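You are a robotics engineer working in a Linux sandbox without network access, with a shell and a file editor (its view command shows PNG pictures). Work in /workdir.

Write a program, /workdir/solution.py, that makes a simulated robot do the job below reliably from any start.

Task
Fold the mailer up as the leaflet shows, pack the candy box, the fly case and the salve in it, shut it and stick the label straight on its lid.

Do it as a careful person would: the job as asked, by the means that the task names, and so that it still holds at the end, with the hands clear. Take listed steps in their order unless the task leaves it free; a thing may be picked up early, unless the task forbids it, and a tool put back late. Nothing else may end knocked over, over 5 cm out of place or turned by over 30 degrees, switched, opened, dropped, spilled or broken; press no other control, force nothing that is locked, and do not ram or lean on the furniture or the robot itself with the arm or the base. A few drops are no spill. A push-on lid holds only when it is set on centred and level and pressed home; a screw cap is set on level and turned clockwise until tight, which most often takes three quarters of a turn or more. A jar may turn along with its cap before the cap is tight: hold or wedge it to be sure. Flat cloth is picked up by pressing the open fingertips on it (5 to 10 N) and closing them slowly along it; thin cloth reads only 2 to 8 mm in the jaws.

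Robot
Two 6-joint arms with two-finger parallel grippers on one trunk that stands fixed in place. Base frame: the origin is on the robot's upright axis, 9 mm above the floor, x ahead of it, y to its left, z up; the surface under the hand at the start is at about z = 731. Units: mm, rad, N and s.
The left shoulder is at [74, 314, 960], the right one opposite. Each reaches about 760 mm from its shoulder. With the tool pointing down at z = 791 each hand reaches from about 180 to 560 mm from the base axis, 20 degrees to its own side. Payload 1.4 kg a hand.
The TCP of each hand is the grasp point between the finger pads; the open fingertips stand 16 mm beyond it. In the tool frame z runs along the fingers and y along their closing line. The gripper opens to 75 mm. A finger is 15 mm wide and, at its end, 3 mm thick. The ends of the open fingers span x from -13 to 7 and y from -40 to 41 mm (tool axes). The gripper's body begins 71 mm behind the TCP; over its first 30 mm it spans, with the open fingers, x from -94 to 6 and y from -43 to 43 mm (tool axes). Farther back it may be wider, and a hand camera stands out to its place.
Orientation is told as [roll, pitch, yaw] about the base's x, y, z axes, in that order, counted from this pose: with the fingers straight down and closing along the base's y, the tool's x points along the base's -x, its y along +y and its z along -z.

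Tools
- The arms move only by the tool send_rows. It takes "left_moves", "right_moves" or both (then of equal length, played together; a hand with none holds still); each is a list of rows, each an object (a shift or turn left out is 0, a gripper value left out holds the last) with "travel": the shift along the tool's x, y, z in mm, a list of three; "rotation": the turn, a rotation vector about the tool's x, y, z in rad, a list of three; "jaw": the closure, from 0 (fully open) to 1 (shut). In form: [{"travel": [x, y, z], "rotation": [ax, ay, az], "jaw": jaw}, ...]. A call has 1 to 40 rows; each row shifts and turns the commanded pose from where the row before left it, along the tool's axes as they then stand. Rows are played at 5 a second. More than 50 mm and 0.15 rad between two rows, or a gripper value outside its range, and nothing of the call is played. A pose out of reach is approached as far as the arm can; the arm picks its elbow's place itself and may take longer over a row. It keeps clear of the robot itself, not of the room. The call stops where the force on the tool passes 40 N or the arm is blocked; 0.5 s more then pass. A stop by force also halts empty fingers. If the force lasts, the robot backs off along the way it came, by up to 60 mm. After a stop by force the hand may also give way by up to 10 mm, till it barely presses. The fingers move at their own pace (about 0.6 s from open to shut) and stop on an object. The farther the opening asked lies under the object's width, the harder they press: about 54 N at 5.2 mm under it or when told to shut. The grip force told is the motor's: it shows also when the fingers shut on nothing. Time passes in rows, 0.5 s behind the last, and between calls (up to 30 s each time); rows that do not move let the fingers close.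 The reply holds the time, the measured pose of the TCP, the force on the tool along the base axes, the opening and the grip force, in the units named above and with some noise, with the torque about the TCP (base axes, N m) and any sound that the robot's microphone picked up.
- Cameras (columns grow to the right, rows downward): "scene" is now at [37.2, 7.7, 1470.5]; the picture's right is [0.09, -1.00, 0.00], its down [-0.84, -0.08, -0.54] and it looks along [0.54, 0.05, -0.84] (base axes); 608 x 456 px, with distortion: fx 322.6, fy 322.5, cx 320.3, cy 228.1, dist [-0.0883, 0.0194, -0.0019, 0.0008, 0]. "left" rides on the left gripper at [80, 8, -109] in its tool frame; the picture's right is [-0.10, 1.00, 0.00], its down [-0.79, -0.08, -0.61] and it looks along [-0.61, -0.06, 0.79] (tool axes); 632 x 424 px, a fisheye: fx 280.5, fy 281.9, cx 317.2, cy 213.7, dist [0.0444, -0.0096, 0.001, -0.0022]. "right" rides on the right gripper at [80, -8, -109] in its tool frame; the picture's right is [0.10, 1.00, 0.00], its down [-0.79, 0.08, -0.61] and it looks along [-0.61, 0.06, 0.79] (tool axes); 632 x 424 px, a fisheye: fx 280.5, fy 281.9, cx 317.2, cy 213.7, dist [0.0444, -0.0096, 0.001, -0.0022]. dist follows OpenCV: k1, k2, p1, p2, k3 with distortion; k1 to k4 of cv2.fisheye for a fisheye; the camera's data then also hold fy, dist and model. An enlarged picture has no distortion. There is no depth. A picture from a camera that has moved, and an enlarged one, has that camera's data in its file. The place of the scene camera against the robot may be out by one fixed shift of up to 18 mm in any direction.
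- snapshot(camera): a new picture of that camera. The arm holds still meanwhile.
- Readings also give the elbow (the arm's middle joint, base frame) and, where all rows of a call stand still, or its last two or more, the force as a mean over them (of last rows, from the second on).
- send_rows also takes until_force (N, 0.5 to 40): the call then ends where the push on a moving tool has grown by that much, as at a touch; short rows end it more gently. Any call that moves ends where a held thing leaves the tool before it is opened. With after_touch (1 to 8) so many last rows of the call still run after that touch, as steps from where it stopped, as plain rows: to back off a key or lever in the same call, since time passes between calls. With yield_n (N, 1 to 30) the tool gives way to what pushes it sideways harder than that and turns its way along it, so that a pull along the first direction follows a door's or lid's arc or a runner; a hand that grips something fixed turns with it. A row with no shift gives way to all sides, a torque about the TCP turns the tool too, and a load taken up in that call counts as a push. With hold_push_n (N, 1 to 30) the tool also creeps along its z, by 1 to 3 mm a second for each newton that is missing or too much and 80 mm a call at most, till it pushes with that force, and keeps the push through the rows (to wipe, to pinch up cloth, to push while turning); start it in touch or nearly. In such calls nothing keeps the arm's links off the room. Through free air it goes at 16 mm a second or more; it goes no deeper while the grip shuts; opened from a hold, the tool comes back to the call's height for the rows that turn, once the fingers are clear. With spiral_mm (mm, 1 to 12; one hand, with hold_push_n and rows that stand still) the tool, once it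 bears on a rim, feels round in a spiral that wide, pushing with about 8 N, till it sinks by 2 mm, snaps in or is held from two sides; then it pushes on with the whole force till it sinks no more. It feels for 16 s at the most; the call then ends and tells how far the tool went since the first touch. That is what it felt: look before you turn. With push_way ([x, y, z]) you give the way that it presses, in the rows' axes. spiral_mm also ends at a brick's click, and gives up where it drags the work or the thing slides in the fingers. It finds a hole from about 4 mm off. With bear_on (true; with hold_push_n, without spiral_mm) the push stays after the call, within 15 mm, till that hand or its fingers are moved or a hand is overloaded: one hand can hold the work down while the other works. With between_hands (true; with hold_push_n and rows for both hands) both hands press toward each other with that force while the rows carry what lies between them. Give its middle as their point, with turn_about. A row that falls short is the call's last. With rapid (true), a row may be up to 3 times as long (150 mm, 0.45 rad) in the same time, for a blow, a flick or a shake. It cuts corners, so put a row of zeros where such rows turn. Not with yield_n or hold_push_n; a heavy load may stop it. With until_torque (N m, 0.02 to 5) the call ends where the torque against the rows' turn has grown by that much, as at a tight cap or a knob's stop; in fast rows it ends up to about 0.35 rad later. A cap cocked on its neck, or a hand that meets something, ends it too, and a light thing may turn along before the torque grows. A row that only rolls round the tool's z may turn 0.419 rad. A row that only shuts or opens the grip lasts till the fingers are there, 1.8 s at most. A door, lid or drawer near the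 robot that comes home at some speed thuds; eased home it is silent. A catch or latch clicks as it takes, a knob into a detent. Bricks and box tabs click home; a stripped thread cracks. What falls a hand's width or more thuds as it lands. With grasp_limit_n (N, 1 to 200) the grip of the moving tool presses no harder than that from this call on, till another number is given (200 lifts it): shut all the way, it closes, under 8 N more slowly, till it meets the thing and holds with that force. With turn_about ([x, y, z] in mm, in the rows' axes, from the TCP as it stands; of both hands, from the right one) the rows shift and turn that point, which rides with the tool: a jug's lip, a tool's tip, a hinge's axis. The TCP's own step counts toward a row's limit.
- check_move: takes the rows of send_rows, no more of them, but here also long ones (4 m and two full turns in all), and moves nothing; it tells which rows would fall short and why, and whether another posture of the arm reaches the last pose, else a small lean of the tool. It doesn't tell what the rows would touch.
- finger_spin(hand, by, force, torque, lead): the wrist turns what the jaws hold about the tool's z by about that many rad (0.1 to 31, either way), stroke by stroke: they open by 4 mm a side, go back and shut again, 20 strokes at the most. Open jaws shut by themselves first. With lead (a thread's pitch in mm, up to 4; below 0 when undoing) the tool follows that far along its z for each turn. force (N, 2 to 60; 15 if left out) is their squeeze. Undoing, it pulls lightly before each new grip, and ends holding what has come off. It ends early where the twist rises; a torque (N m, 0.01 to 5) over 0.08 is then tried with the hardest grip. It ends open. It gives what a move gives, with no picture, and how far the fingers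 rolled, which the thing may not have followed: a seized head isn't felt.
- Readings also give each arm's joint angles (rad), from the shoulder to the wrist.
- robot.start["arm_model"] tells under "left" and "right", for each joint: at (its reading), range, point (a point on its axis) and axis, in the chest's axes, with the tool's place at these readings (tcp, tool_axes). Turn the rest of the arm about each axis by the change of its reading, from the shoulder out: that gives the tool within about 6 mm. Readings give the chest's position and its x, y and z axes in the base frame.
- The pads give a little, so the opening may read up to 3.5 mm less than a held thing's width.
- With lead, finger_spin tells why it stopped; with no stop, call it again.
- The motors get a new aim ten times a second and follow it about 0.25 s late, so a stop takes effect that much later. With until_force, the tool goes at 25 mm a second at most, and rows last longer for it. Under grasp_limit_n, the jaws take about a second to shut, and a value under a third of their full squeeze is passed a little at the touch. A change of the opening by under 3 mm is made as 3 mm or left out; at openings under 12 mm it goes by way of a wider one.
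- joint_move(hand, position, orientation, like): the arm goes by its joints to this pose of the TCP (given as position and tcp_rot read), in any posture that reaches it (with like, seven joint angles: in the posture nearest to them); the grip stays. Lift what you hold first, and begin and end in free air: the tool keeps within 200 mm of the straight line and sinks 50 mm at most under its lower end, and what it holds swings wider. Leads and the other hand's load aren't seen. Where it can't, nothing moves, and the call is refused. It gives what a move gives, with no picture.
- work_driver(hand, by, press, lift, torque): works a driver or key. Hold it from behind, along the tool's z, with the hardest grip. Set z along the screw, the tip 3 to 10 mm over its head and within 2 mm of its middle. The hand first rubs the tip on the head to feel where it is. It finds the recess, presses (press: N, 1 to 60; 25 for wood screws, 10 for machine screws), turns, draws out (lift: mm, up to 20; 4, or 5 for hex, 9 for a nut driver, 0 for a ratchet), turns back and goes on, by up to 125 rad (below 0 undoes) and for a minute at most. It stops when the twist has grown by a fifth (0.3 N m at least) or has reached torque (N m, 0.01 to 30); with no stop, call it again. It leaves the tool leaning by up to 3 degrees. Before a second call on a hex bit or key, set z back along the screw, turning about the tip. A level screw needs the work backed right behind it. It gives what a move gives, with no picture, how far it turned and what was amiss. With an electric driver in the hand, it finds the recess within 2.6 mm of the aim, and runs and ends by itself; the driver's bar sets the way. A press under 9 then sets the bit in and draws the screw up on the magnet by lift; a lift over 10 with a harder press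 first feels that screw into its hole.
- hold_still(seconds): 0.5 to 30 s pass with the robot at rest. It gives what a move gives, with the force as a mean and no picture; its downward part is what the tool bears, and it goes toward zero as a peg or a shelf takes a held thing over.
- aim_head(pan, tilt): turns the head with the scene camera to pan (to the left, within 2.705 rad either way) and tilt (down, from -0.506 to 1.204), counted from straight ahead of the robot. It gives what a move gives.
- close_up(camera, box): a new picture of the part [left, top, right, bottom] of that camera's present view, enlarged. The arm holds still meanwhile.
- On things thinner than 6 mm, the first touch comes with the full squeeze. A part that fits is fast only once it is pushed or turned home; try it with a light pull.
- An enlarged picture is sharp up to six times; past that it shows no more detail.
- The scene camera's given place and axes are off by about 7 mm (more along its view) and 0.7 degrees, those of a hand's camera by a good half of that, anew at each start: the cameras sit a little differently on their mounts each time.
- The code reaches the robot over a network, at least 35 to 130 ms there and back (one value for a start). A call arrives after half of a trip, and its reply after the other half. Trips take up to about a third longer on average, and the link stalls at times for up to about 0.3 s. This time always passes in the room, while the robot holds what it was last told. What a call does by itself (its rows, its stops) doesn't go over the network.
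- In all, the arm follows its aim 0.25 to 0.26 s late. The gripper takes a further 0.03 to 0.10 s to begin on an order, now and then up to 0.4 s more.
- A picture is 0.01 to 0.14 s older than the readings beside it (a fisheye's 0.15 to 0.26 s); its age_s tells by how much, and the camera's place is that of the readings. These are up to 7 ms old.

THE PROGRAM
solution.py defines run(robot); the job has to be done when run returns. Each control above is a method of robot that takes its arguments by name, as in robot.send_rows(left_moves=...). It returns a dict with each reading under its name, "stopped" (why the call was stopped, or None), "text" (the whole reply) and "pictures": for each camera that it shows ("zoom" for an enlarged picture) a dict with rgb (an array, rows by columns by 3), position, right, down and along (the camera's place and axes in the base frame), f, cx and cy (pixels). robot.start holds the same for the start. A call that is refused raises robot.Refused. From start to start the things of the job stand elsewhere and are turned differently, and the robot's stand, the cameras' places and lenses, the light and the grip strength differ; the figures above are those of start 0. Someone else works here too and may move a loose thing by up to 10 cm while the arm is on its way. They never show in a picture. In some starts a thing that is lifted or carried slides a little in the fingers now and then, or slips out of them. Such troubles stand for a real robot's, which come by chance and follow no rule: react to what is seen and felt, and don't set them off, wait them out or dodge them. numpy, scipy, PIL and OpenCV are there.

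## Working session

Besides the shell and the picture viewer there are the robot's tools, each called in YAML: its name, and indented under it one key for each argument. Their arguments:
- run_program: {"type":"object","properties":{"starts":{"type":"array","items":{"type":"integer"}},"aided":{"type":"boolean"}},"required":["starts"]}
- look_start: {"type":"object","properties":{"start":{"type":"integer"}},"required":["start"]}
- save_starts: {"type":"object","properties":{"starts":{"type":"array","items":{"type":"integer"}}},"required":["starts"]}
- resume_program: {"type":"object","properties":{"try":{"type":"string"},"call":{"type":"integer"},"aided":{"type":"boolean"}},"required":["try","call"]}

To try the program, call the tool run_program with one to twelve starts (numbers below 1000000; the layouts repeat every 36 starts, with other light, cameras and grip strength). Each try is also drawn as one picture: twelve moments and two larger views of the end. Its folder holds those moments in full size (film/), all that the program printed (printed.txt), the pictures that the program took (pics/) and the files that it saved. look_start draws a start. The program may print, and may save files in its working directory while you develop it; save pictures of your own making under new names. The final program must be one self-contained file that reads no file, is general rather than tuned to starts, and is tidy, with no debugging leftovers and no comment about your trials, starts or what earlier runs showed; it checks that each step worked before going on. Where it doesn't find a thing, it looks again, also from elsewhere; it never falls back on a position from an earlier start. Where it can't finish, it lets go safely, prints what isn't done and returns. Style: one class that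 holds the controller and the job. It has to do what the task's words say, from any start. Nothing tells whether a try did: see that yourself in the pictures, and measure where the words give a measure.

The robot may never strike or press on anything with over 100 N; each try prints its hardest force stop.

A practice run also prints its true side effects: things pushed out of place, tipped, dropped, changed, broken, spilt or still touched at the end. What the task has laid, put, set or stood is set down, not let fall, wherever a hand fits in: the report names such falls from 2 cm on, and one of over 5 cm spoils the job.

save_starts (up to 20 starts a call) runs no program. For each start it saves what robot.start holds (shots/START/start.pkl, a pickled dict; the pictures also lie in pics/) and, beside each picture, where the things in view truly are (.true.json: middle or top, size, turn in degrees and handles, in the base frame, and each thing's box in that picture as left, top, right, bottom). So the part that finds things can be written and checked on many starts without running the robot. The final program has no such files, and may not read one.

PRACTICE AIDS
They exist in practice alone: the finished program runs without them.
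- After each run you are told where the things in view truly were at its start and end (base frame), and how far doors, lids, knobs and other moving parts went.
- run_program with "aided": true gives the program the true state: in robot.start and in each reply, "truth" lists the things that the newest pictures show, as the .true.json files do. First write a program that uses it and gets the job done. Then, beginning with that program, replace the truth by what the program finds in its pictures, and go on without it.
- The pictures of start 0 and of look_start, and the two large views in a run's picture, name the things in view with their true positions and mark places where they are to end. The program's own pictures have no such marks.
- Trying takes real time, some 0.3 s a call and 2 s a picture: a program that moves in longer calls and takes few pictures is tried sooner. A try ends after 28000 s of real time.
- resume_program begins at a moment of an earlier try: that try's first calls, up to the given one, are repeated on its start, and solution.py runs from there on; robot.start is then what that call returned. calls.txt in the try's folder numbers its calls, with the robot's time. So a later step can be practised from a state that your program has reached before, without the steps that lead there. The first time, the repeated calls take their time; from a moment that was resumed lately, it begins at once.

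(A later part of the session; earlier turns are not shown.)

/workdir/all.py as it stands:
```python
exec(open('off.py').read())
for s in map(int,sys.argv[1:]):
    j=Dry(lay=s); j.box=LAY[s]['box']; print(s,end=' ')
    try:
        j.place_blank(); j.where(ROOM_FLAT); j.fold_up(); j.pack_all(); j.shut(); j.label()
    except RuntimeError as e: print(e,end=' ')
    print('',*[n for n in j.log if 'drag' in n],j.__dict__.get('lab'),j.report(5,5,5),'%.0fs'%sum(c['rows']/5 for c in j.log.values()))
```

```bash
cd /workdir && ls && wc -l base.py card.py vis.py track.py things.py c1.py c2.py c3.py c4.py off.py all.py && cat base.py card.py
```

```text
a.png
all.py
an1.py
an2.py
an3.py
an4.py
an5.py
b.png
base.py
c1.py
c2.py
c3.py
c4.py
cal_all.pkl
card.py
ctl.py
data29.pkl
dev.py
dry.py
e.py
e1.py
geo.py
job.py
last.sh
lay.pkl
m0.png
m1.png
m2.png
mk.py
mkdata.py
mont.py
off.py
old
pics
rect.py
runs
shots
solution.py
start0
summ.py
t.py
t2.py
things.py
top.py
track.py
tt.py
vis.py
  189 base.py
   39 card.py
   97 vis.py
  140 track.py
   75 things.py
  262 c1.py
  137 c2.py
  259 c3.py
  346 c4.py
   57 off.py
    7 all.py
 1608 total
import re

import numpy as np
import cv2
from scipy.optimize import least_squares
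from scipy.spatial import cKDTree
from scipy.spatial.transform import Rotation as Rot

DOWN = np.diag([-1.0, 1.0, -1.0])
HANDS = ("left", "right")
TIP = 16.0


def unit(v):
    v = np.asarray(v, float)
    return v / np.linalg.norm(v, axis=-1, keepdims=True)


def turn(axis, degrees):
    return cv2.Rodrigues(unit(axis) * np.radians(degrees))[0]


def frame(place=(0, 0, 0), axes=None):
    T = np.eye(4)
    T[:3, 3] = place
    if axes is not None:
        T[:3, :3] = axes
    return T


def small(x):
    """The frame for a shift and a rotation vector."""
    return frame(x[:3], cv2.Rodrigues(np.array(x[3:6], float))[0])


def rotvec(R):
    return Rot.from_matrix(R[:3, :3]).as_rotvec()


def inv(T):
    return frame(-T[:3, :3].T @ T[:3, 3], T[:3, :3].T)


def put(T, points):
    return np.asarray(points, float) @ T[:3, :3].T + T[:3, 3]


def about(point, axis, degrees):
    R = turn(axis, degrees)
    return frame(np.asarray(point, float) - R @ point, R)


def between(A, B, t):
    R = cv2.Rodrigues(rotvec(A[:3, :3].T @ B[:3, :3]) * t)[0]
    return frame(A[:3, 3] + t * (B[:3, 3] - A[:3, 3]), A[:3, :3] @ R)


def camera_frame(pic):
    return frame(pic["position"], Rot.from_matrix(np.array([pic["right"], pic["down"], pic["along"]]).T).as_matrix())


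def project(pic, points):
    """Pixels of points that are given in the camera's frame."""
    x, y, z = np.moveaxis(np.asarray(points, float), -1, 0)
    k = pic.get("dist")
    if pic.get("model") == "fisheye":
        r = np.maximum(np.hypot(x, y), 1e-9)
        a = np.minimum(np.arctan2(r, z), 1.5)
        s = a * (1 + k[0] * a**2 + k[1] * a**4 + k[2] * a**6 + k[3] * a**8) / r
        u, v = x * s, y * s
    else:
        u, v = x / np.maximum(z, 1.0), y / np.maximum(z, 1.0)
        if k is not None:
            q = u * u + v * v
            s = 1 + k[0] * q + k[1] * q * q + k[4] * q**3
            u, v = (u * s + 2 * k[2] * u * v + k[3] * (q + 2 * u * u),
                    v * s + k[2] * (q + 2 * v * v) + 2 * k[3] * u * v)
    return np.stack([pic["cx"] + pic["f"] * u, pic["cy"] + pic.get("fy", pic["f"]) * v], -1)


def rays(pic, pixels):
    """Unit rays in the camera's frame through pixels."""
    p = np.asarray(pixels, float).reshape(-1, 1, 2)
    K = np.array([[pic["f"], 0, pic["cx"]], [0, pic.get("fy", pic["f"]), pic["cy"]], [0, 0, 1]])
    k = np.array(pic.get("dist", np.zeros(5)), float)
    undo = cv2.fisheye.undistortPoints if pic.get("model") == "fisheye" else cv2.undistortPoints
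    return unit(np.c_[undo(p, K, k)[:, 0], np.ones(len(p))])


def sample(image, pixels):
    p = np.asarray(pixels, np.float32)
    out = cv2.remap(image, p.reshape(-1, p.shape[-2], 2), None, cv2.INTER_LINEAR)
    return out.reshape(p.shape[:-1] + image.shape[2:])


JOINTS = [0, 1, 3, 4, 5, 6]
STRAIGHTEST_ELBOW = 0.5


def arm_model(start, hand):
    m = start["arm_model"][hand]
    chest = np.array(start["chest position"])
    limits = np.array(m["range"])[JOINTS]
    limits[2, 0] = STRAIGHTEST_ELBOW
    return dict(error=np.zeros((5, 6)), at=np.array(m["at"])[JOINTS], range=limits,
                point=np.array(m["point"])[JOINTS] + chest, axis=unit(np.array(m["axis"])[JOINTS]),
                tool=frame(m["tcp"] + chest, Rot.from_matrix(np.array(m["tool_axes"]).T).as_matrix()))


def forward(arm, q):
    """The tool's frame, its Jacobian and the joints' places."""
    T = np.eye(4)
    axes, points = [], []
    for p, a, angle in zip(arm["point"], arm["axis"], q - arm["at"]):
        axes.append(T[:3, :3] @ a)
        points.append(put(T, p))
        R = cv2.Rodrigues(a * angle)[0]
        T = T @ frame(p - R @ p, R)
    T = T @ arm["tool"]
    axes, points = np.array(axes), np.array(points)
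    return T, np.vstack([np.cross(axes, T[:3, 3] - points).T, axes.T]), points


def weight_torques(T, J, points):
    """About what the arm's own weight puts on each joint, in N m."""
    masses = [(1, 1.5, points[1:3].mean(0)), (2, 1.0, points[2:4].mean(0)), (3, 0.45, points[4]),
              (4, 0.4, points[5]), (5, 0.7, put(T, [-40, 0, -90]))]
    torques = np.zeros(6)
    for last, mass, centre in masses:
        lever = centre - points
        torques[:last + 1] += 0.0098 * mass * (J[4] * lever[:, 0] - J[3] * lever[:, 1])[:last + 1]
    return torques


FLEX = np.array([1.5, 1.0, 1.5, 5, 5, 5]) / 1000
PLAY = 0.003


def true_tool(arm, q, push=None, error=None):
    """Where the tool really is at the motor angles q: base, joint zeros, sag and play corrected."""
    e = arm["error"] if error is None else error
    T, J, points = forward(arm, q)
    g = weight_torques(T, J, points)
    q = q + e[1] + e[2] * g + e[3] * np.tanh(g / 0.1)
    if push is not None:
        load = -J[:3].T @ push / 1000
        q = q + FLEX * load + PLAY * (np.tanh((g + load) / 0.1) - np.tanh(g / 0.1))
    return small(e[0]) @ forward(arm, q)[0]


def inverse(arm, goal, q):
    """Joint angles near q for a tool frame, and by how much they miss it. Short of reach, the tool leans."""
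    weight = np.array([1, 1, 1, 30, 30, 30.0])
    low, high = arm["range"].T
    for _ in range(40):
        T, J, _ = forward(arm, q)
        miss = weight * np.r_[goal[:3, 3] - T[:3, 3], cv2.Rodrigues(goal[:3, :3] @ T[:3, :3].T)[0].ravel()]
        J = J * weight[:, None]
        for _ in range(2):
            step = np.linalg.solve(J.T @ J + 2 * np.eye(6), J.T @ miss)
            J = J * np.where(step > 0, q < high, q > low)
        q = np.clip(q + step * min(1, 0.4 / (np.abs(step).max() + 1e-9)), low, high)
        if np.abs(step).max() < 0.001:
            break
    return q, float(np.linalg.norm(miss))


def string(a, b, radius, count):
    return np.c_[np.linspace(a, b, count), np.full(count, radius)]


HAND_BALLS = np.vstack([string([-44, 0, -100], [-44, 0, -166], 33, 4), string([-10, 0, -118], [65, 0, -118], 8, 6),
                        [[86, 0, -118, 20]], string([-3, 0, 8], [-8, 0, -60], 9, 6), string([-3, 0, 8], [-78, 0, -62], 9, 8)]
                       + [string([x, -33, -78], [x, 33, -78], 13, 4) for x in (-4, -30, -58, -84)])


def arm_balls(arm, q):
    """Balls (x, y, z, radius) that fill the hand, the wrist and the forearm."""
    T, J, points = forward(arm, q)
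    hub = put(T, [-44, 0, -166])
    out = unit(points[4] - hub)
    balls = np.vstack([np.c_[put(T, HAND_BALLS[:, :3]), HAND_BALLS[:, 3]], string(points[2], points[3], 45, 7),
                       string(hub + 40 * out, hub + 72 * out, 36, 2), string(points[3], hub + 40 * out, 38, 3)])
    balls[:, :3] = put(true_tool(arm, q) @ inv(T), balls[:, :3])
    return balls


def ball_gap(a, b):
    return float((np.linalg.norm(a[:, None, :3] - b[None, :, :3], axis=2) - a[:, None, 3] - b[None, :, 3]).min())
def across(x, angle):
    """The fold about a crease that runs across the mailer at x."""
    return about([x, 0, 0], [0, -np.sign(x), 0], angle)


def alongside(y, angle):
    """The fold about a crease that runs along the mailer at y."""
    return about([0, y, 0], [np.sign(y), 0, 0], angle)


def both_halves(half):
    return half + [(x, -y) for x, y in half[::-1] if y]


# The blank's panels in its own frame (x toward the lid, y to the left): parent, fold, crease and outline.
PANELS = {
    "base": (None, None, 0, both_halves([(-51.5, 93.3), (51.5, 93.3)])),
    "front": ("base", across, -51.5, both_halves([(-98.5, 0), (-100.5, 6.5), (-104.5, 10), (-109, 11.3), (-109, 90), (-51.5, 90)])),
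    "back": ("base", across, 51.5, both_halves([(51.5, 90), (109.6, 90)])),
    "lid": ("back", across, 109.6, both_halves([(109.6, 82.2), (209.1, 82.2)])),
    "tuck": ("lid", across, 209.1, both_halves([(209.1, 76.7), (241, 76.7), (248.5, 75.2), (255, 71), (259.3, 64.5), (260.8, 56.7)])),
}
for side, s in (("left", 1), ("right", -1)):
    for name, parent, crease, outline in [
            ("front ear", "front", 90, [(-107, 90), (-105.5, 113), (-91.5, 136.5), (-58.5, 136.5), (-55, 133), (-55, 90)]),
            ("back ear", "back", 90, [(55, 90), (55, 133), (58.5, 136.5), (91.5, 136.5), (105.5, 113), (107, 90)]),
            ("wing", "lid", 82.2, [(111.5, 82.2), (116, 94.5), (124, 106), (133, 115), (146, 125), (156, 130), (185.5, 130), (202, 82.2)]),
            ("outer", "base", 93.3, [(-52.5, 93.3), (-52.5, 151.3), (52.5, 151.3), (52.5, 93.3)]),
            ("top", side + " outer", 151.3, [(-48.5, 151.3), (-48.5, 158.2), (48.5, 158.2), (48.5, 151.3)]),
            ("inner", side + " top", 158.2, [(-48.5, 158.2), (-45, 213.5), (45, 213.5), (48.5, 158.2)])]:
        PANELS[side + " " + name] = (parent, alongside, s * crease, [(x, s * y) for x, y in outline[::s]])


def panel_frames(folds):
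    """Where the folds (degrees by panel) have taken each panel from its place in the flat blank."""
    frames = {}
    for name, (parent, fold, crease, _) in PANELS.items():
        frames[name] = frames[parent] @ fold(crease, folds.get(name, 0.0)) if parent else np.eye(4)
    return frames
```

```bash
cd /workdir && cat c1.py c2.py
```

```text
FRICTION_LAG = np.array([4.5, 13, 9, 10, 8, 8]) / 1000
STIFFNESS = np.array([80, 80, 80, 10, 10, 10.0])
ELBOW_UP = np.array([0, 0.8, 1.4, 0.9, 1.5, 0])
ERROR_SPREAD = np.array([[20, 20, 20, .02, .02, .03], [.01, .02, .02, .04, .04, .08], [0, .001, .002, .006, .006, 0],
                         [0, 0, 0, .004, .004, .002], [4, 4, 4, .01, .01, .01]])
SIDE = {"left": 1, "right": -1}
OTHER = {"left": "right", "right": "left"}
PARK = {h: frame([215, SIDE[h] * 400, 1000], DOWN) for h in HANDS}
UP = np.array([0, 0, 1.0])
END = (0, 0, TIP)
FLAT_END = (0, -3, TIP)
CORNER = (7, 0, TIP)
FINGERTIPS = [[6.5, -39.3, TIP], [6.5, 39.3, TIP]]
# Views of the flat blank for a hand's camera: tilt and place.
VIEWS = [((0, 0, 0), (-50, 30, 170)), ((-35, 20, 10), (-60, 100, 130)), ((-10, 42, 0), (-60, 150, 125)),
         ((15, 35, 25), (-130, 80, 125)), ((20, 0, 30), (-160, 0, 125)), ((45, 10, 5), (-60, -20, 125)),
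         ((60, -8, -8), (-10, 130, 125)), ((90, 28, 0), (-30, 170, 125)), ((90, 10, 30), (-110, 60, 125)),
         ((130, 25, 15), (-20, 90, 140))]
MIDDLE = (38.6, 0, 0)
HOLD_TILT = (0, 17, 33)
CLAMP_TILT = (0, 0, 50)
DAB_TILT = (90, 45, 5)
GRIP = frame([-4, 0, 3], turn([0, 1, 0], -10) @ DOWN) @ frame([-7, 0, -TIP])
# The roll of a side: the outer and the inner wall's angles, how far up the finger bears, the opening, the lean.
ROLL = [(60, 35, 38, 54, 15), (80, 45, 38, 54, 15), (92, 55, 40, 54, 15), (92, 80, 43, 54, 15), (92, 100, 45, 54, 15),
        (92, 120, 46, 48, 10), (91, 135, 46, 40, 5), (90, 150, 46, 30, 0)]
# The room that the card and the hands take up round the mailer, as balls: first, for its right side, and at last.
ROOM_FLAT = np.vstack([np.c_[RIM[::6], np.zeros(len(RIM[::6]))], [(20, 270, 100, 37), (-60, 300, 100, 40), (50, 200, 60, 30),
                                                                  (80, 180, 60, 35), (220, -195, 60, 20), (-150, -190, 60, 20)]])
ROOM_RIGHT = np.array([(-100, -266, 60, 20), (-60, -255, 60, 20), (-10, -240, 60, 25), (50, -266, 60, 20),
                       (55, 95, 0, 0), (65, 130, 120, 0), (-80, 170, 100, 40)])
ROOM_LAST = np.array([(x, s * y, z, r) for s in (1, -1) for x, y, z, r in ((55, 95, 0, 0), (70, 240, 90, 30), (60, 290, 150, 40))])
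# The things to pack: the width across the grip, and where each is to lie in the mailer.
GOODS = {"candy box": (48, (3, -26, 1.5)), "salve": (49, (3, 43, 1.5)), "fly case": (36, (3, 0, 18.5))}


def lean(yaw=0.0, left=0.0, ahead=0.0):
    """Tool axes: fingers down, turned by yaw, then swung to point to the left and ahead (degrees)."""
    return turn([1, 0, 0], left) @ turn([0, 1, 0], -ahead) @ turn(UP, yaw) @ DOWN


def heading(T):
    return float(np.degrees(np.arctan2(T[1, 0], T[0, 0])))


def steps(a, b, step=15):
    return np.linspace(a, b, 2 + int(abs(b - a) / step))[1:]


def polar(hinge, angle, r, off=0.0):
    """(outward, up) of a point r along a flap at this angle, off behind its inner face."""
    c, s = np.cos(np.radians(angle)), np.sin(np.radians(angle))
    return hinge + r * c + off * s, 1.5 + r * s - off * c


def rolled(outer, angle, r, off=0.0):
    """A point r along a side's inner wall that stands at this angle on the raised outer wall, off behind it."""
    return np.array([0, *np.add(polar(93.3, outer, 62), polar(0, angle, r, off))]) - (0, 0, 3)


def drawn_back(pose, distance):
    """The tool's frame, moved off half upward and half along the fingers."""
    return frame(distance * unit(UP - pose[:3, 2])) @ pose


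class Packer:
    """Leads the two soft arms and does the job with them. A step that cannot be done raises RuntimeError."""

    def __init__(self, robot):
        self.robot = robot
        self.state = robot.start
        self.arm = {h: arm_model(robot.start, h) for h in HANDS}
        self.sent = {h: self.reading(h) for h in HANDS}
        self.goal = dict(self.sent)
        self.q = {h: self.motors(h) for h in HANDS}
        self.way = {h: np.zeros(6) for h in HANDS}
        self.trim = {h: np.zeros(6) for h in HANDS}
        self.push = {h: np.zeros(3) for h in HANDS}
        self.adrift = True
        self.clicks = 0
        self.level = self.box = self.work = np.eye(4)
        self.scene = self.table = self.leaflet = self.feeder = None
        self.folds = dict.fromkeys(NAMES[1:], 0.0)
        self.locked = set()
        self.packed = []

    # The arms

    def reading(self, hand):
        R = Rot.from_euler("xyz", self.state[hand + "_tcp_rot"]).as_matrix()
        return frame(self.state[hand + "_position"], R @ DOWN)

    def motors(self, hand):
        return inverse(self.arm[hand], self.reading(hand), np.array(self.state[hand + "_joint angles"])[JOINTS])[0]

    def tool(self, hand):
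        push = -np.array(self.state[hand + "_wrist_force"]) * self.push[hand].any()
        return true_tool(self.arm[hand], self.motors(hand), push)

    def opening(self, hand):
        return self.state[hand + "_gripper_width"]

    def solve(self, hand, goal, q, push=None):
        """Motor angles that bring the real tool to goal, and the miss in mm."""
        arm = self.arm[hand]
        for _ in range(4):
            before = q
            q, miss = inverse(arm, goal @ inv(true_tool(arm, q, push)) @ forward(arm, q)[0], q)
            if np.abs(q - before).max() < 0.02:
                break
        return q, miss

    def move(self, paths, speed=150, jaw=None, push=None, rest=0, **options):
        """Lead the hands along their lists of frames, together. push: the forces (N, work frame) to end each leg with."""
        paths = {h: p if isinstance(p, list) else [p] for h, p in paths.items()}
        jaw, push = jaw or {}, push or {}
        legs = max([len(p) for p in paths.values()] + [1])
        for h in [*jaw, *push]:
            paths.setdefault(h, [self.goal[h]] * legs)
        forces = {h: np.broadcast_to(push.get(h, (0, 0, 0)), (legs, 3)) @ self.work[:3, :3].T for h in paths}
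        plan = {h: [] for h in paths}
        for leg in range(legs):
            gaps = [inv(self.goal[h]) @ path[leg] for h, path in paths.items()]
            count = 1 + int(max(max(np.linalg.norm(D[:3, 3]) / (speed / 5),
                                    np.linalg.norm(rotvec(D)) / min(0.13, speed / 400)) for D in gaps))
            for h, path in paths.items():
                first, force = self.goal[h], self.push[h]
                for t in np.arange(1, count + 1) / count:
                    self.goal[h] = between(first, path[leg], t)
                    self.push[h] = force + t * (forces[h][leg] - force)
                    q = self.solve(h, self.goal[h], self.q[h], self.push[h])[0]
                    self.way[h] = np.clip(self.way[h] + (q - self.q[h]) / 0.003, -1, 1)
                    self.trim[h] *= np.exp(-np.abs(q - self.q[h]) / 0.05)
                    self.q[h] = q
                    plan[h].append(self.aim(h))
        self.play(plan, jaw, rest, **options)

    def aim(self, hand):
        """The pose to command so that the motors come to self.q, against friction and the wanted push."""
        arm, q = self.arm[hand], self.q[hand]
        give = forward(arm, q)[1][:3].T @ self.push[hand] / 1000 / STIFFNESS
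        return forward(arm, np.clip(q + FRICTION_LAG * self.way[hand] + self.trim[hand] + give, *arm["range"].T))[0]

    def play(self, plan, jaw, rest=0, **options):
        """Send the rows that lead through the planned poses; go on where something merely left the fingers."""
        for _ in range(6):
            rows, origins = {h: [] for h in plan}, []
            for index, poses in enumerate(zip(*plan.values())):
                gaps = [inv(self.sent[h]) @ T for h, T in zip(plan, poses)]
                parts = 1 + int(max(max(np.linalg.norm(D[:3, 3]) / 49, np.linalg.norm(rotvec(D)) / 0.148) for D in gaps))
                origins += [index] * parts
                for h, T in zip(plan, poses):
                    for left in range(parts, 0, -1):
                        step = between(self.sent[h], T, 1 / left)
                        D, self.sent[h] = inv(self.sent[h]) @ step, step
                        rows[h].append({"travel": D[:3, 3].tolist(), "rotation": rotvec(D).tolist()})
            for h, opening in jaw.items():
                rows[h][0]["jaw"] = float(np.clip(1 - opening / 75, 0, 1))
            rows = {h + "_moves": r + [{}] * rest for h, r in rows.items()}
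            origins += origins[-1:] * rest
            for first in range(0, len(origins), 40):
                try:
                    self.state = self.robot.send_rows(**{key: r[first:first + 40] for key, r in rows.items()}, **options)
                except self.robot.Refused as refusal:
                    self.state = {**self.state, "stopped": str(refusal), "text": ""}
                self.clicks += "heard: click" in self.state["text"]
                if self.state["stopped"]:
                    break
            else:
                return
            why = self.state["stopped"]
            plan = {h: plan.get(h, [self.sent[h]] * (origins[-1] + 1)) for h in HANDS}
            self.sent = {h: self.reading(h) for h in HANDS}
            self.adrift = True
            if "left the tool" not in why:
                break
            row = first + int(re.search(r"row (\d+)|$", why).group(1) or 1)
            plan = {h: poses[origins[min(row, len(origins)) - 1]:] for h, poses in plan.items()}
        raise RuntimeError("a move was stopped: " + why)

    def settle(self, hand):
        """Take out what friction has left between the goal and the tool, in free air."""
        for _ in range(4):
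            if np.linalg.norm(self.tool(hand)[:3, 3] - self.goal[hand][:3, 3]) < 1.2:
                return
            gap = self.q[hand] - self.motors(hand)
            back = (gap * self.way[hand] < 0) & (np.abs(gap) > 0.0015)
            self.trim[hand] = np.where(back, 0, self.trim[hand] + 0.8 * gap)
            self.way[hand] = np.where(back, 0.8 * np.sign(gap), self.way[hand])
            self.play({hand: [self.aim(hand)]}, {})

    def anchor(self):
        """A stop leaves the commanded poses unknown; in free air, a move by the joints fixes them again."""
        for h in HANDS if self.adrift else ():
            pose = self.aim(h)
            angles = Rot.from_matrix(pose[:3, :3] @ DOWN).as_euler("xyz")
            self.state = self.robot.joint_move(hand=h, position=pose[:3, 3].tolist(), orientation=angles.tolist(),
                                               like=self.state[h + "_joint angles"])
            self.sent[h] = pose
        self.adrift = False

    def wait(self, seconds):
        self.state = self.robot.hold_still(seconds=seconds)
        self.clicks += "heard: click" in self.state["text"]

    def withdraw(self, *hands):
        """Take the hands up from the work and out of the head's view."""
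        away = [h for h in hands or HANDS if not np.allclose(self.goal[h], PARK[h], atol=0.01)]
        rise = {h: max(self.box[2, 3] + 120 - self.goal[h][2, 3], 0) for h in away}
        if away:
            self.move({h: [drawn_back(self.goal[h], rise[h]), PARK[h]] for h in away}, 220)

    def pose(self, hand, point, tilt=(0, 0, 0), tip=END):
        """The tool's frame with its point tip at a point of the work frame; tilt is yaw, inward and ahead.

        All three are written for the left hand and mirrored for the right."""
        s = SIDE[hand]
        return (self.work @ frame(np.multiply(point, [1, s, 1]), lean(-s * tilt[0], -s * tilt[1], tilt[2]))
                @ frame(np.multiply(tip, [-1, -s, -1])))

    def tip(self, hand, tip=END):
        mirror = [1, SIDE[hand], 1]
        return put(inv(self.work) @ self.tool(hand), np.multiply(tip, mirror)) * mirror

    def go(self, hand, points, tilt=(0, 0, 0), tip=END, speed=120, push=(0, 0, 0), jaw=None, rest=0, **options):
        points = np.atleast_2d(points)
        poses = [self.pose(hand, p, t, tip) for p, t in zip(points, np.broadcast_to(tilt, points.shape))]
        self.move({hand: poses}, speed, None if jaw is None else {hand: jaw},
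                  {hand: np.multiply(push, [1, SIDE[hand], 1])}, rest, **options)

    def come(self, hand, points, tilt=(0, 0, 0), tip=END, jaw=0):
        """Come in fast to the first point, and more slowly through the others."""
        self.go(hand, points[0], tilt, tip, 220, jaw=jaw)
        self.go(hand, points[1:], tilt, tip)

    def press(self, hand, x, y, tilt, force=20):
        """Pin the card to the table with the fingertips."""
        above = (x, y, 0) + 110 * unit(UP - lean(0, -tilt[1], tilt[2])[:, 2])
        self.come(hand, [above, (x, y, 30), (x, y, 7)], tilt)
        self.go(hand, [(x, y, 1.5)] * 3, tilt, speed=20, push=[(0, 0, -4), (0, 0, -force / 2), (0, 0, -force)])

    def hold(self, hand, force=20):
        self.press(hand, 15, 33, HOLD_TILT, force)

    def sweep(self, hand, place, angles, tilt, force=0.0, speed=70, rest=0):
        """Lead the fingertips through place(angle) at tilt(angle), pushing along their way."""
        ahead = np.sign(angles[-1] - angles[0])
        pushes = [force * unit(place(a + ahead) - place(a)) for a in angles]
        self.go(hand, [place(a) for a in angles], [tilt(a) for a in angles], END, speed, pushes, rest=rest)

    def give(self, hand, way):
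        """How many mm a newton pushes the tool back along this way of the work frame."""
        lever = forward(self.arm[hand], self.q[hand])[1][:3].T @ self.work[:3, :3] @ np.multiply(way, [1, SIDE[hand], 1])
        return float(np.sum(lever**2 / STIFFNESS)) / 1000

    def bend(self, hand, place, angles, tilt, force=3.0, most=9.0, way=None):
        """Lead the fingertips through place(angle) step by step, pushing as hard as it takes to keep up."""
        for angle in [*angles, angles[-1]]:
            along = unit(way(angle) if way else place(angle + 1) - place(angle))
            self.go(hand, place(angle), tilt(angle), END, 70, force * along)
            lag = (place(angle) - self.tip(hand)) @ along
            force = np.clip(force + 0.8 * lag / self.give(hand, along), 0, most)

    # Seeing

    def look(self, point, radius):
        """An enlarged picture of the head's camera round a point; pic["T"] maps the world into it."""
        P = put(self.scene["T"], point)
        u, v = project(self.scene, P)
        half = max(radius * self.scene["f"] / P[2], 38)
        height, width = self.scene["rgb"].shape[:2]
        box = np.clip([u - half * 4 / 3, v - half, u + half * 4 / 3, v + half], 0, [width, height] * 2)
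        pic = dict(self.robot.close_up(camera="scene", box=[int(b) for b in box])["pictures"]["zoom"])
        pic["T"] = inv(self.level @ camera_frame(pic))
        return pic

    def overview(self):
        self.scene = dict(self.robot.snapshot(camera="scene")["pictures"]["scene"])
        self.scene["T"] = inv(self.level @ camera_frame(self.scene))
        return self.scene

    def find_blank(self):
        """Find the flat blank. As it lies level, it also tells how the head's camera really sits."""
        self.move({h: [frame([215, self.goal[h][1, 3], 1000], DOWN), PARK[h]] for h in HANDS}, 220)
        self.anchor()
        for pan, tilt in ((0.08, 1.05), (0.3, 0.9), (-0.2, 0.9)):
            self.state = self.robot.aim_head(pan=pan, tilt=tilt)
            T = self.overview()["T"]
            rough = inv(T) @ match_outline(self.scene, T @ frame([420, 0, 741]), range(0, 360, 5), 300)
            pic = self.look(put(rough, [50, 0, 0]), 240)
            T, good, _ = fit_outline(pic, pic["T"] @ rough)
            if good > 100:
                box = inv(pic["T"]) @ T
                self.box = frame(box[:3, 3], turn(UP, heading(box)))
                self.level = self.box @ inv(box)
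                self.scene["T"] = self.scene["T"] @ inv(self.level)
                return
        raise RuntimeError("the flat mailer is not to be seen")

    def survey(self, expected):
        """Measure where the mailer is and how its panels stand; expected holds the folds that should have changed."""
        spreads = {name: max(abs(angle - self.folds[name]) + 30, 45) for name, angle in expected.items()}
        spreads = np.array([0] + [spreads.get(name, 0.5 if name in self.locked else 20) for name in NAMES[1:]])
        guess = np.array([0, *{**self.folds, **expected}.values(), 0, 0])
        for shift, swing in ((40, 12), (150, 50)):
            pic = self.look(put(self.box, (25, 0, 50)), shift + (90 if "right top" in self.locked else 145))
            shape, found, seen = fit_shape(pic, pic["T"] @ self.box, guess, spreads, shift, swing)
            if found.sum() > 0.7 * seen.sum():
                self.box = self.work = self.box @ frame([*shape[-2:], 0], turn(UP, shape[0]))
                self.folds = dict(zip(NAMES[1:], shape[1:-2]))
                return
        raise RuntimeError("the mailer is not to be seen as it should be")

    def calibrate(self, hand):
        """Find the arm's errors from views of the flat blank through the hand's own camera."""
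        arm, views, pics = self.arm[hand], [], []
        self.work = frame(put(self.box, MIDDLE))
        for tilt, place in VIEWS:
            goal = self.pose(hand, place, tilt, (0, 0, 0))
            back = unit((arm["point"][0] - goal[:3, 3]) * [1, 1, 0])
            goals = (frame(nearer * back) @ goal for nearer in (0, 40, -40, 80, -80, 120, -120, 160, -160))
            goal = next((g for g in goals if self.room(hand, g) > 15), None)
            if goal is None:
                continue
            self.move({hand: goal}, 220, rest=1)
            pic = dict(self.robot.snapshot(camera=hand)["pictures"][hand])
            pic["mount"] = inv(self.reading(hand)) @ camera_frame(pic)
            pics.append(pic)
            T, good, found = fit_outline(pic, match_outline(pic, inv(camera_frame(pic)) @ self.box, range(-9, 10, 3), 60))
            if good > 70 and good > 0.85 * found:
                views.append((self.motors(hand), self.box @ inv(T)))
        self.withdraw()
        mount = between(pics[0]["mount"], pics[-1]["mount"], 0.5)
        tips = find_fingertips(pics, put(inv(mount), FINGERTIPS))

        def miss(x):
            e = x.reshape(5, 6) * ERROR_SPREAD
            K = mount @ small(e[4])
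            out = [x * 0.6, (project(pics[0], put(inv(K), FINGERTIPS)) - tips).ravel() * 1.5]
            for q, C in views:
                E = K @ inv(C) @ true_tool(arm, q, error=e)
                out += [E[:3, 3], rotvec(E) * 200]
            return np.concatenate(out)
        fit = least_squares(miss, np.zeros(30), loss="soft_l1", f_scale=1.5, max_nfev=25)
        arm["error"] = fit.x.reshape(5, 6) * ERROR_SPREAD
        arm["mount"] = mount @ small(arm["error"][4])
        self.goal[hand] = true_tool(arm, self.q[hand])
        before = self.box
        self.survey({})
        moved = np.linalg.norm(put(inv(before) @ self.box, RIM) - RIM, axis=1).max()
        self.note(hand, 'cal', len(views), fit.fun[30:34], '%.2f' % fit.fun[34:].std(), '%.1f' % moved)
        return len(views) >= 5 and fit.fun[34:].std() < 2 and moved < 4

    def hand_view(self, hand):
        pic = dict(self.robot.snapshot(camera=hand)["pictures"][hand])
        pic["T"] = inv(self.tool(hand) @ self.arm[hand]["mount"])
        return pic

    def patch_near(self, pic, name, point, half, lift=0.0, slack=14):
        return find_patch(pic, name, frame([*point[:2], self.box[2, 3] + PATCHES[name][1] + lift]), (half, half), slack)

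    def find(self, name):
        """Where a thing lies on the table: as the head sees it, or else as a hand does from above its side of the table."""
        hand = "right" if name == "label" else "left"
        middle = put(inv(self.table), self.leaflet[:3, 3])[1] + (-430 if name == "label" else 70)
        area = self.table @ frame([200, middle, PATCHES[name][1]]), (260, 260 if name == "label" else 400)
        rough = find_patch(self.overview(), name, *area, 20)
        found = None if rough is None else self.patch_near(self.look(rough[:3, 3], 80), name, rough[:3, 3], 80)
        for x, y in ((230, 400), (330, 500), (380, 280), (330, 100)):
            if found is not None:
                break
            self.move({hand: frame([x, SIDE[hand] * y, 1000], DOWN)}, 220, {hand: 75}, rest=1)
            found = find_patch(self.hand_view(hand), name, *area)
        if found is None:
            raise RuntimeError(f"the {name} is not to be seen")
        return found

    def obstacles(self):
        """The blocks that the arms keep clear of: each one's frame, half sizes and height."""
        blocks = [(frame([0, 0, 890]), (165, 420), 0)]
        if self.leaflet is not None:
            blocks += [(self.leaflet @ frame([65, 210, 0]), (65 - top / 5, 210), top + 60) for top in (0, 60, 120, 190)]
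        if self.feeder is not None:
            blocks += [(self.feeder @ frame([34, 0, 0]), (72, 60), 3)]
        return blocks

    def clearance(self, balls, plate=True):
        gaps = []
        for T, halves, top in self.obstacles()[not plate:]:
            P = put(inv(T), balls[..., :3])
            P[..., :2] = np.abs(P[..., :2])
            beyond = P - (*halves, top)
            gaps.append(np.linalg.norm(np.maximum(beyond, 0), axis=-1) + np.minimum(beyond.max(-1), 0) - balls[..., 3])
        return np.min(gaps, (0, -1))

    def room(self, hand, pose):
        """By how many mm the arm at this pose clears the obstacles; below zero also where it does not reach."""
        q, miss = self.solve(hand, pose, ELBOW_UP)
        return -50 - miss if miss > 1 else self.clearance(arm_balls(self.arm[hand], q))
```

```bash
cd /workdir && cat c3.py
```

```text
    # Folding the body

    def achieve(self, panel, least, expected, step, *arguments, tries=3):
        """Repeat a step, with a fresh look after each go, until a panel stands at this angle at least."""
        while self.angle(panel) < least:
            if not tries:
                raise RuntimeError(f"the mailer's {panel} stays at {self.angle(panel):.0f} degrees")
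            tries -= 1
            self.attempt(expected, step, *arguments)

    def attempt(self, expected, step, *arguments):
        """Do a step, clear the hands and see what has come of it; expected holds the folds that it is to change."""
        self.work = self.box
        try:
            step(*arguments)
        except RuntimeError:
            self.move({}, jaw={h: min(self.opening(h) + 15, 75) for h in HANDS}, grasp_limit_n=200)
        self.withdraw()
        self.anchor()
        self.survey(expected)

    def angle(self, panel):
        """A panel's fold; for an inner wall, the sum of the two folds above the outer wall."""
        return self.folds[panel] + (self.folds[panel.replace("inner", "top")] if "inner" in panel else 0)

    def on_inner(self, hand, r, off=0.0):
        outer = self.folds[hand + " outer"]
        return rolled(outer, outer + self.angle(hand + " inner"), r, off)

    def raise_inner(self, hand):
        """Lift a side's flat inner wall by rubbing up along its edge, then fold it over so that it stays upright."""
        hinge, length = 151.3, 62.2
        if self.folds["back"] > 50:
            self.hold(OTHER[hand])
        else:
            self.press(OTHER[hand], 0, 0, (60, 40, 5))
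        self.go(hand, (-25, 220, 120), speed=220, jaw=0)
        if self.angle(hand + " inner") < 20:
            edge, angles = hinge + length, [10, 22, 36, 50]
            self.go(hand, [(-25, edge + 5, 25), (-25, edge + 4.5, 6)], tip=FLAT_END, speed=80)
            self.go(hand, (-25, edge + 3.5, -0.5), tip=FLAT_END, speed=20, push=(0, 0, -1))
            self.go(hand, (-25, edge, -0.5), tip=FLAT_END, speed=6, push=(0, -7, 0))
            self.go(hand, [(-25, *polar(hinge, a, length, 2)) for a in angles], tip=FLAT_END, speed=50, rest=8,
                    push=[(0, *np.subtract(polar(0, a, -6.5, -min(2.5, a / 6)), (0, 1.5))) for a in angles])
            self.go(hand, [(-25, *polar(hinge, 50, length + d, 2)) for d in (0, 20)], tip=FLAT_END, speed=60)
        angles = steps(70, 130)
        path = [(hinge + length + 8, 25), (hinge + length + 5, 5)]
        path += [(y, max(z - 16, 5)) for y, z in (polar(hinge, a, length, 3) for a in (20, 35, 50, 65))]
        path += [polar(hinge, a, length - 13, 3) for a in angles]
        push = [(0, 0, 0)] * 3 + [(0, -1.25, 0)] * 3 + [2.5 * turn([1, 0, 0], a)[:, 2] for a in angles]
        self.go(hand, [(-10, y, z) for y, z in path], (0, 0, 24), FLAT_END, 70, push, rest=17)
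        self.go(hand, (-25, 190, 100), (0, 0, 24))

    def crease_wall(self, end):
        """Pin the front (-1) or back (1) wall and tip the base up by the raised inner wall, to start that crease."""
        grip = self.on_inner("left", 34) + (-17, -2, 0)
        pin, first, most = ((80, 40, 5), -8, 55) if end < 0 else ((90, 40, 10), 50, 48)

        def place(a):
            return put(across(51.5 * end, -a), grip)

        def tilt(a):
            return 0, 0, first - end * a
        self.press("right", 72 * end, 0, pin)
        self.come("left", [grip + (-10, 20, 90), grip], tilt(0), jaw=55)
        self.go("left", grip, tilt(0), jaw=0, rest=3)
        self.sweep("left", place, steps(0, most, 8), tilt, 4, 60, 15)
        self.go("left", place(0.45 * most), tilt(0.45 * most), speed=60)
        self.go("right", [(72 * end, 0, 4), (55 * end, 10, 70)], pin, speed=60)
        self.go("left", [grip + 10 * UP, grip], [tilt(8), tilt(0)], speed=60)
        self.go("left", grip, tilt(0), jaw=50, rest=1)

    def bend_front(self):
        """Fold the front wall far over, so that it springs back to upright."""
        def wall(a):
            (x1, z1), (x2, z2), t = polar(51.5, a, 57.5, 8), polar(51.5, a, 44, 5), np.clip((a - 55) / 25, 0, 1)
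            return (1 - t) * np.array([-x1, 62, max(z1 - 12, 9)]) + t * np.array([-x2, 62, z2])

        def way(a):
            return turn([0, 1, 0], max(a, 55))[:, 2]
        tilt = (90, 25, 15)
        self.press("left", 28, 0, (25, 25, 8))
        self.come("right", [(-115, 90, 100), (-120, 62, 30), (-118, 62, 9)], tilt)
        self.bend("right", wall, steps(20, 80), lambda a: tilt, way=way)
        self.bend("right", wall, steps(80, 152), lambda a: tilt, 5, 12, way)
        self.wait(8)
        self.go("right", [wall(a) for a in steps(150, 60)] + [(-95, 62, 100)], tilt)

    @staticmethod
    def behind_lid(a, x=228, y=55):
        return put(across(51.5, a), (x, y, -np.interp(a, [20, 120], [22, 6])))

    @staticmethod
    def lid_tilt(a):
        return 0, 45, np.interp(a, [20, 60, 140], [32, 28, 0])

    def reach_behind_lid(self, hand):
        a = max(self.folds["back"] - 10, 15)
        place = self.behind_lid(a)
        self.come(hand, [(min(place[0], 60), 170, place[2] + 70), place + (0, 45, 40), place + (0, 45, 0), place], self.lid_tilt(a))
        return a

    def leave_lid(self, hand, a, down_to):
        self.sweep(hand, self.behind_lid, steps(a, down_to), self.lid_tilt, speed=110)
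        self.go(hand, self.behind_lid(down_to) + (0, 110, 30), self.lid_tilt(down_to))

    def lift_back(self):
        """Fold the back wall up, with the lid for a lever."""
        self.press("left", 0, 20, (5, 8, 26))
        self.bend("right", self.behind_lid, steps(self.reach_behind_lid("right"), 81), self.lid_tilt, 1.5, 4)
        self.wait(3)
        self.leave_lid("right", 81, 36)

    def bend_back(self):
        """Fold the back wall far over; the last of it by a push on the wall itself, which spares the lid's crease."""
        grip, tilt, xs = self.on_inner("left", 34) + (-15, 0, 0), (0, 30, 5), np.array([190, 160, 130, 112, 100])
        self.come("left", [grip + (-25, 25, 90), grip], (0, 15, 20), jaw=50)
        self.go("left", grip, (0, 15, 20), jaw=0, rest=3)
        self.bend("right", self.behind_lid, steps(self.reach_behind_lid("right"), 136), self.lid_tilt, 1.5, 3)
        self.go("right", [self.behind_lid(134, x, 50) for x in xs], tilt, speed=50, push=np.outer(-320 / (xs - 51.5), UP))
        self.bend("right", lambda a: self.behind_lid(a, 100, 50), [142, 152], lambda a: tilt, 7, 14, lambda a: (-0.3, 0, -1))
        self.wait(8)
        self.go("right", [self.behind_lid(134, x, 50) for x in (100, 130, 170, 228)], tilt, speed=80)
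        self.leave_lid("right", 134, 78)
        self.go("left", grip, (0, 15, 20), jaw=50, rest=1)

    def fold_ear(self, hand, end):
        """Sweep the front (-1) or back (1) ear in, and far enough beyond for it to stay."""
        def arc(e):
            c, s = np.cos(np.radians(e)), np.sin(np.radians(e))
            return np.array([end * (53 - 37 * s + 5 * c), 90 + 37 * c + 10 * s, np.interp(e, [20, 70], [11, 20])])

        def tilt(e):
            if end > 0:
                return 120, np.interp(e, [0, 90], [35, 25]), np.interp(e, [0, 90], [27, 22])
            return 90, 32, np.interp(e, [50, 110], [20, 3])
        self.hold(OTHER[hand])
        self.come(hand, [(20, 170, 120), (72, 160, 75), (82, 128, 11)] if end > 0 else [(-95, 160, 110), (-75, 128, 11)], tilt(0))
        self.bend(hand, arc, [0, 20, 40, 60], tilt, 1, 5)
        self.bend(hand, arc, steps(60, 152, 24), tilt, 1.5, 4)
        self.wait(4)
        self.go(hand, [(6, 75, 24), (-2, 110, 30), (0, 125, 75)] if end > 0 else [(-6, 75, 24), (0, 75, 80), (0, 135, 95)], tilt(150))

    def nudge_walls(self, hand):
        """Push the front and back walls upright again, as folding the ears leans them outward."""
        self.hold(OTHER[hand], 14)
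        self.reach_behind_lid(hand)
        self.go(hand, [self.behind_lid(a, 236, 58) for a in (82, 95)], (0, 45, 24), speed=60, push=(-0.7, 0, 0), rest=3)
        self.leave_lid(hand, 95, 78)
        tilt = (90, 35, 20)
        self.go(hand, (-40, 160, 170), tilt)
        self.go(hand, [(-80, 80, 100), (-76, 72, 42)], tilt)
        self.go(hand, (-53, 72, 42), tilt, speed=40, push=(2, 0, 0), rest=3)
        self.go(hand, [(-72, 72, 42), (-80, 100, 130)], tilt)

    def pull_side(self, hand):
        """Pull the outer wall upright by the inner one and hold it there, so that it stays half up."""
        grip, outer = self.on_inner(hand, 38), self.folds[hand + " outer"]
        self.hold(OTHER[hand], 12)
        self.come(hand, [grip + (-30, 25, 90), grip], (0, 15, 20), jaw=50)
        self.go(hand, grip, (0, 15, 20), jaw=0, rest=3)
        self.bend(hand, lambda a: rolled(a, min(75 + a / 3, 90), 38), steps(outer, 94, 20), lambda a: (0, max(15 - a / 3, 0), 22), 3, 5)
        self.wait(4)
        self.go(hand, rolled(55, 80, 38), (0, 10, 22))
        self.go(hand, rolled(55, 80, 38), (0, 10, 22), jaw=30)
        self.go(hand, rolled(55, 80, 80), (0, 15, 25))

    def roll_side(self, hand):
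        """With the open jaws astride the side, roll its inner wall over the ears and squeeze the two walls together."""
        start = self.on_inner(hand, 40, 14)
        self.hold(OTHER[hand], 12)
        self.come(hand, [start + (0, 20, 55), start], (0, 15, 28), (0, -27, TIP), 54)
        for outer, inner, r, jaw, inward in ROLL:
            self.go(hand, rolled(outer, outer + inner, r, 4), (0, inward, 28), (0, -jaw / 2, TIP), 50, jaw=jaw)
        self.go(hand, (0, 89.5, 18), (0, 0, 28), speed=30, jaw=0, rest=12)
        self.go(hand, [(0, 85, 20), (0, 80, 45), (0, 90, 80), (0, 150, 110)], (0, 5, 28), speed=60, jaw=75)

    def crease_top(self, hand):
        """Push the arched side upright by its ridge and press the ridge flat, which starts its second crease."""
        def ridge(outer, r=63):
            return np.array([0, *polar(93.3, outer + 4, r)]) - 1.5 * UP
        outer = self.folds[hand + " outer"]
        self.hold(OTHER[hand], 12)
        self.come(hand, [ridge(outer - 5, 140), ridge(outer, 75)], (90, 35, 20))
        self.settle(hand)
        self.go(hand, ridge(outer), (90, 35, 20), speed=30, push=(0, -1, -1.5))
        self.go(hand, [ridge(a) for a in np.linspace(outer, 90, 4)[1:]], [(90, inward, 20) for inward in (32, 26, 20)],
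                speed=30, push=[(0, -2.5, -2), (0, -2.5, -3), (0, -3, -4)])
        self.go(hand, (0, 89, 60), (90, 15, 20), speed=30, push=(0, -2, -10))
        self.withdraw(OTHER[hand])
        self.go(hand, (0, 89, 60), (90, -5, 20), speed=30, push=(0, -2, -13), rest=35)
        self.go(hand, [(0, 89, 61), (0, 105, 75), (0, 150, 110)], (90, 5, 20), speed=50)

    def seat_tab(self, hand):
        """Roll the side shut again and stroke it down between the fingers, till its tab finds the slot."""
        tilt = (0, 0, 28)
        self.hold(OTHER[hand], 8)
        self.come(hand, [(-10, 115, 120), (0, 100, 44)], (0, 5, 28), jaw=75)
        self.go(hand, [(0, 85, 47), (0, 70, 52), (0, 56, 53)], (0, 10, 28), speed=50, push=(0, -2, 0))
        for z, jaw, inward in ((49, 46, 10), (35, 46, 5), (25, 36, 0), (22, 22, 0)):
            self.go(hand, (0, 92, z), (0, inward, 28), (0, jaw / 2, TIP), 40, jaw=jaw)
        self.go(hand, (0, 90, 32), tilt, speed=30, jaw=14, rest=2)
        for _ in range(3):
            self.go(hand, (0, 90, 40), tilt, speed=30, jaw=14)
            self.go(hand, (0, 90, 40), tilt, jaw=10, rest=3)
            self.go(hand, (0, 90, 14), tilt, speed=20, push=(0, 0, -3), rest=3)
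            self.go(hand, (0, 90, 14), tilt, jaw=16, rest=3)
            self.go(hand, (0, 90, 40), tilt, speed=30)
            self.go(hand, (0, 90, 40), tilt, jaw=0, rest=5, grasp_limit_n=3)
            for force in (4, 8, 12, 16):
                if not self.clicks and self.tip(hand)[2] > 12:
                    self.go(hand, (0, 90, self.tip(hand)[2] - 4), tilt, speed=30, push=(0, 0, -force), rest=2)
            self.go(hand, (0, 90, self.tip(hand)[2]), tilt, speed=30, push=(0, 0, -1), rest=1)
            self.go(hand, (0, 90, self.tip(hand)[2]), tilt, jaw=15, rest=2, grasp_limit_n=200)
            if self.clicks:
                break
        self.go(hand, (0, 88, 30), tilt, jaw=50, rest=3)
        self.go(hand, [(0, 88, 80), (0, 120, 110)], tilt)

    def press_top(self, hand):
        """Press a rolled side home from above."""
        self.come(hand, [(0, 120, 120), (0, 89, 72)], (90, 0, 20))
        self.settle(hand)
        for force in (2, 6, 12):
            self.go(hand, (0, 89, 60), (90, 0, 20), speed=30, push=(0, 0, -force), rest=2)
        self.go(hand, [(0, 89, 65), (0, 89, 90)], (90, 0, 20))

    def fold_side(self, hand):
        outer, top, inner = (f"{hand} {wall}" for wall in ("outer", "top", "inner"))
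        self.achieve(inner, 50, {inner: 68}, self.raise_inner, hand)
        for end, ear in ((1, hand + " back ear"), (-1, hand + " front ear")):
            self.achieve(ear, 75, {ear: 90}, self.fold_ear, hand, end)
        if not self.locked:
            self.attempt({}, self.nudge_walls, hand)
        self.achieve(outer, 35, {outer: 52, inner: 25}, self.pull_side, hand)
        self.clicks = 0
        self.achieve(inner, 80, {outer: 52, top: 32, inner: 74}, self.roll_side, hand)
        for _ in range(4):
            if self.folds[outer] < 80:
                self.attempt({outer: 52, top: 50, inner: 68}, self.crease_top, hand)
                self.clicks = 0
                self.attempt({outer: 90, top: 85, inner: 94}, self.seat_tab, hand)
            if self.folds[outer] > 80:
                self.attempt({outer: 90, top: 87, inner: 92}, self.press_top, hand)
                if self.clicks and self.folds[outer] > 80:
                    shut = ["front", outer, top, inner, hand + " back ear", hand + " front ear"]
                    self.folds.update(dict.fromkeys(shut, 89.5))
                    self.locked.update(shut)
                    return
        raise RuntimeError(f"the tab of the mailer's {hand} side does not click")

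    def fold_walls(self):
        self.achieve("left inner", 50, {"left inner": 68}, self.raise_inner, "left")
        self.achieve("front", 15, {"front": 25}, self.crease_wall, -1)
        self.achieve("back", 13, {"back": 20}, self.crease_wall, 1)
        self.achieve("front", 80, {"front": 85}, self.bend_front)
        self.achieve("back", 32, {"back": 42}, self.lift_back)
        self.achieve("back", 80, {"back": 85}, self.bend_back)
```

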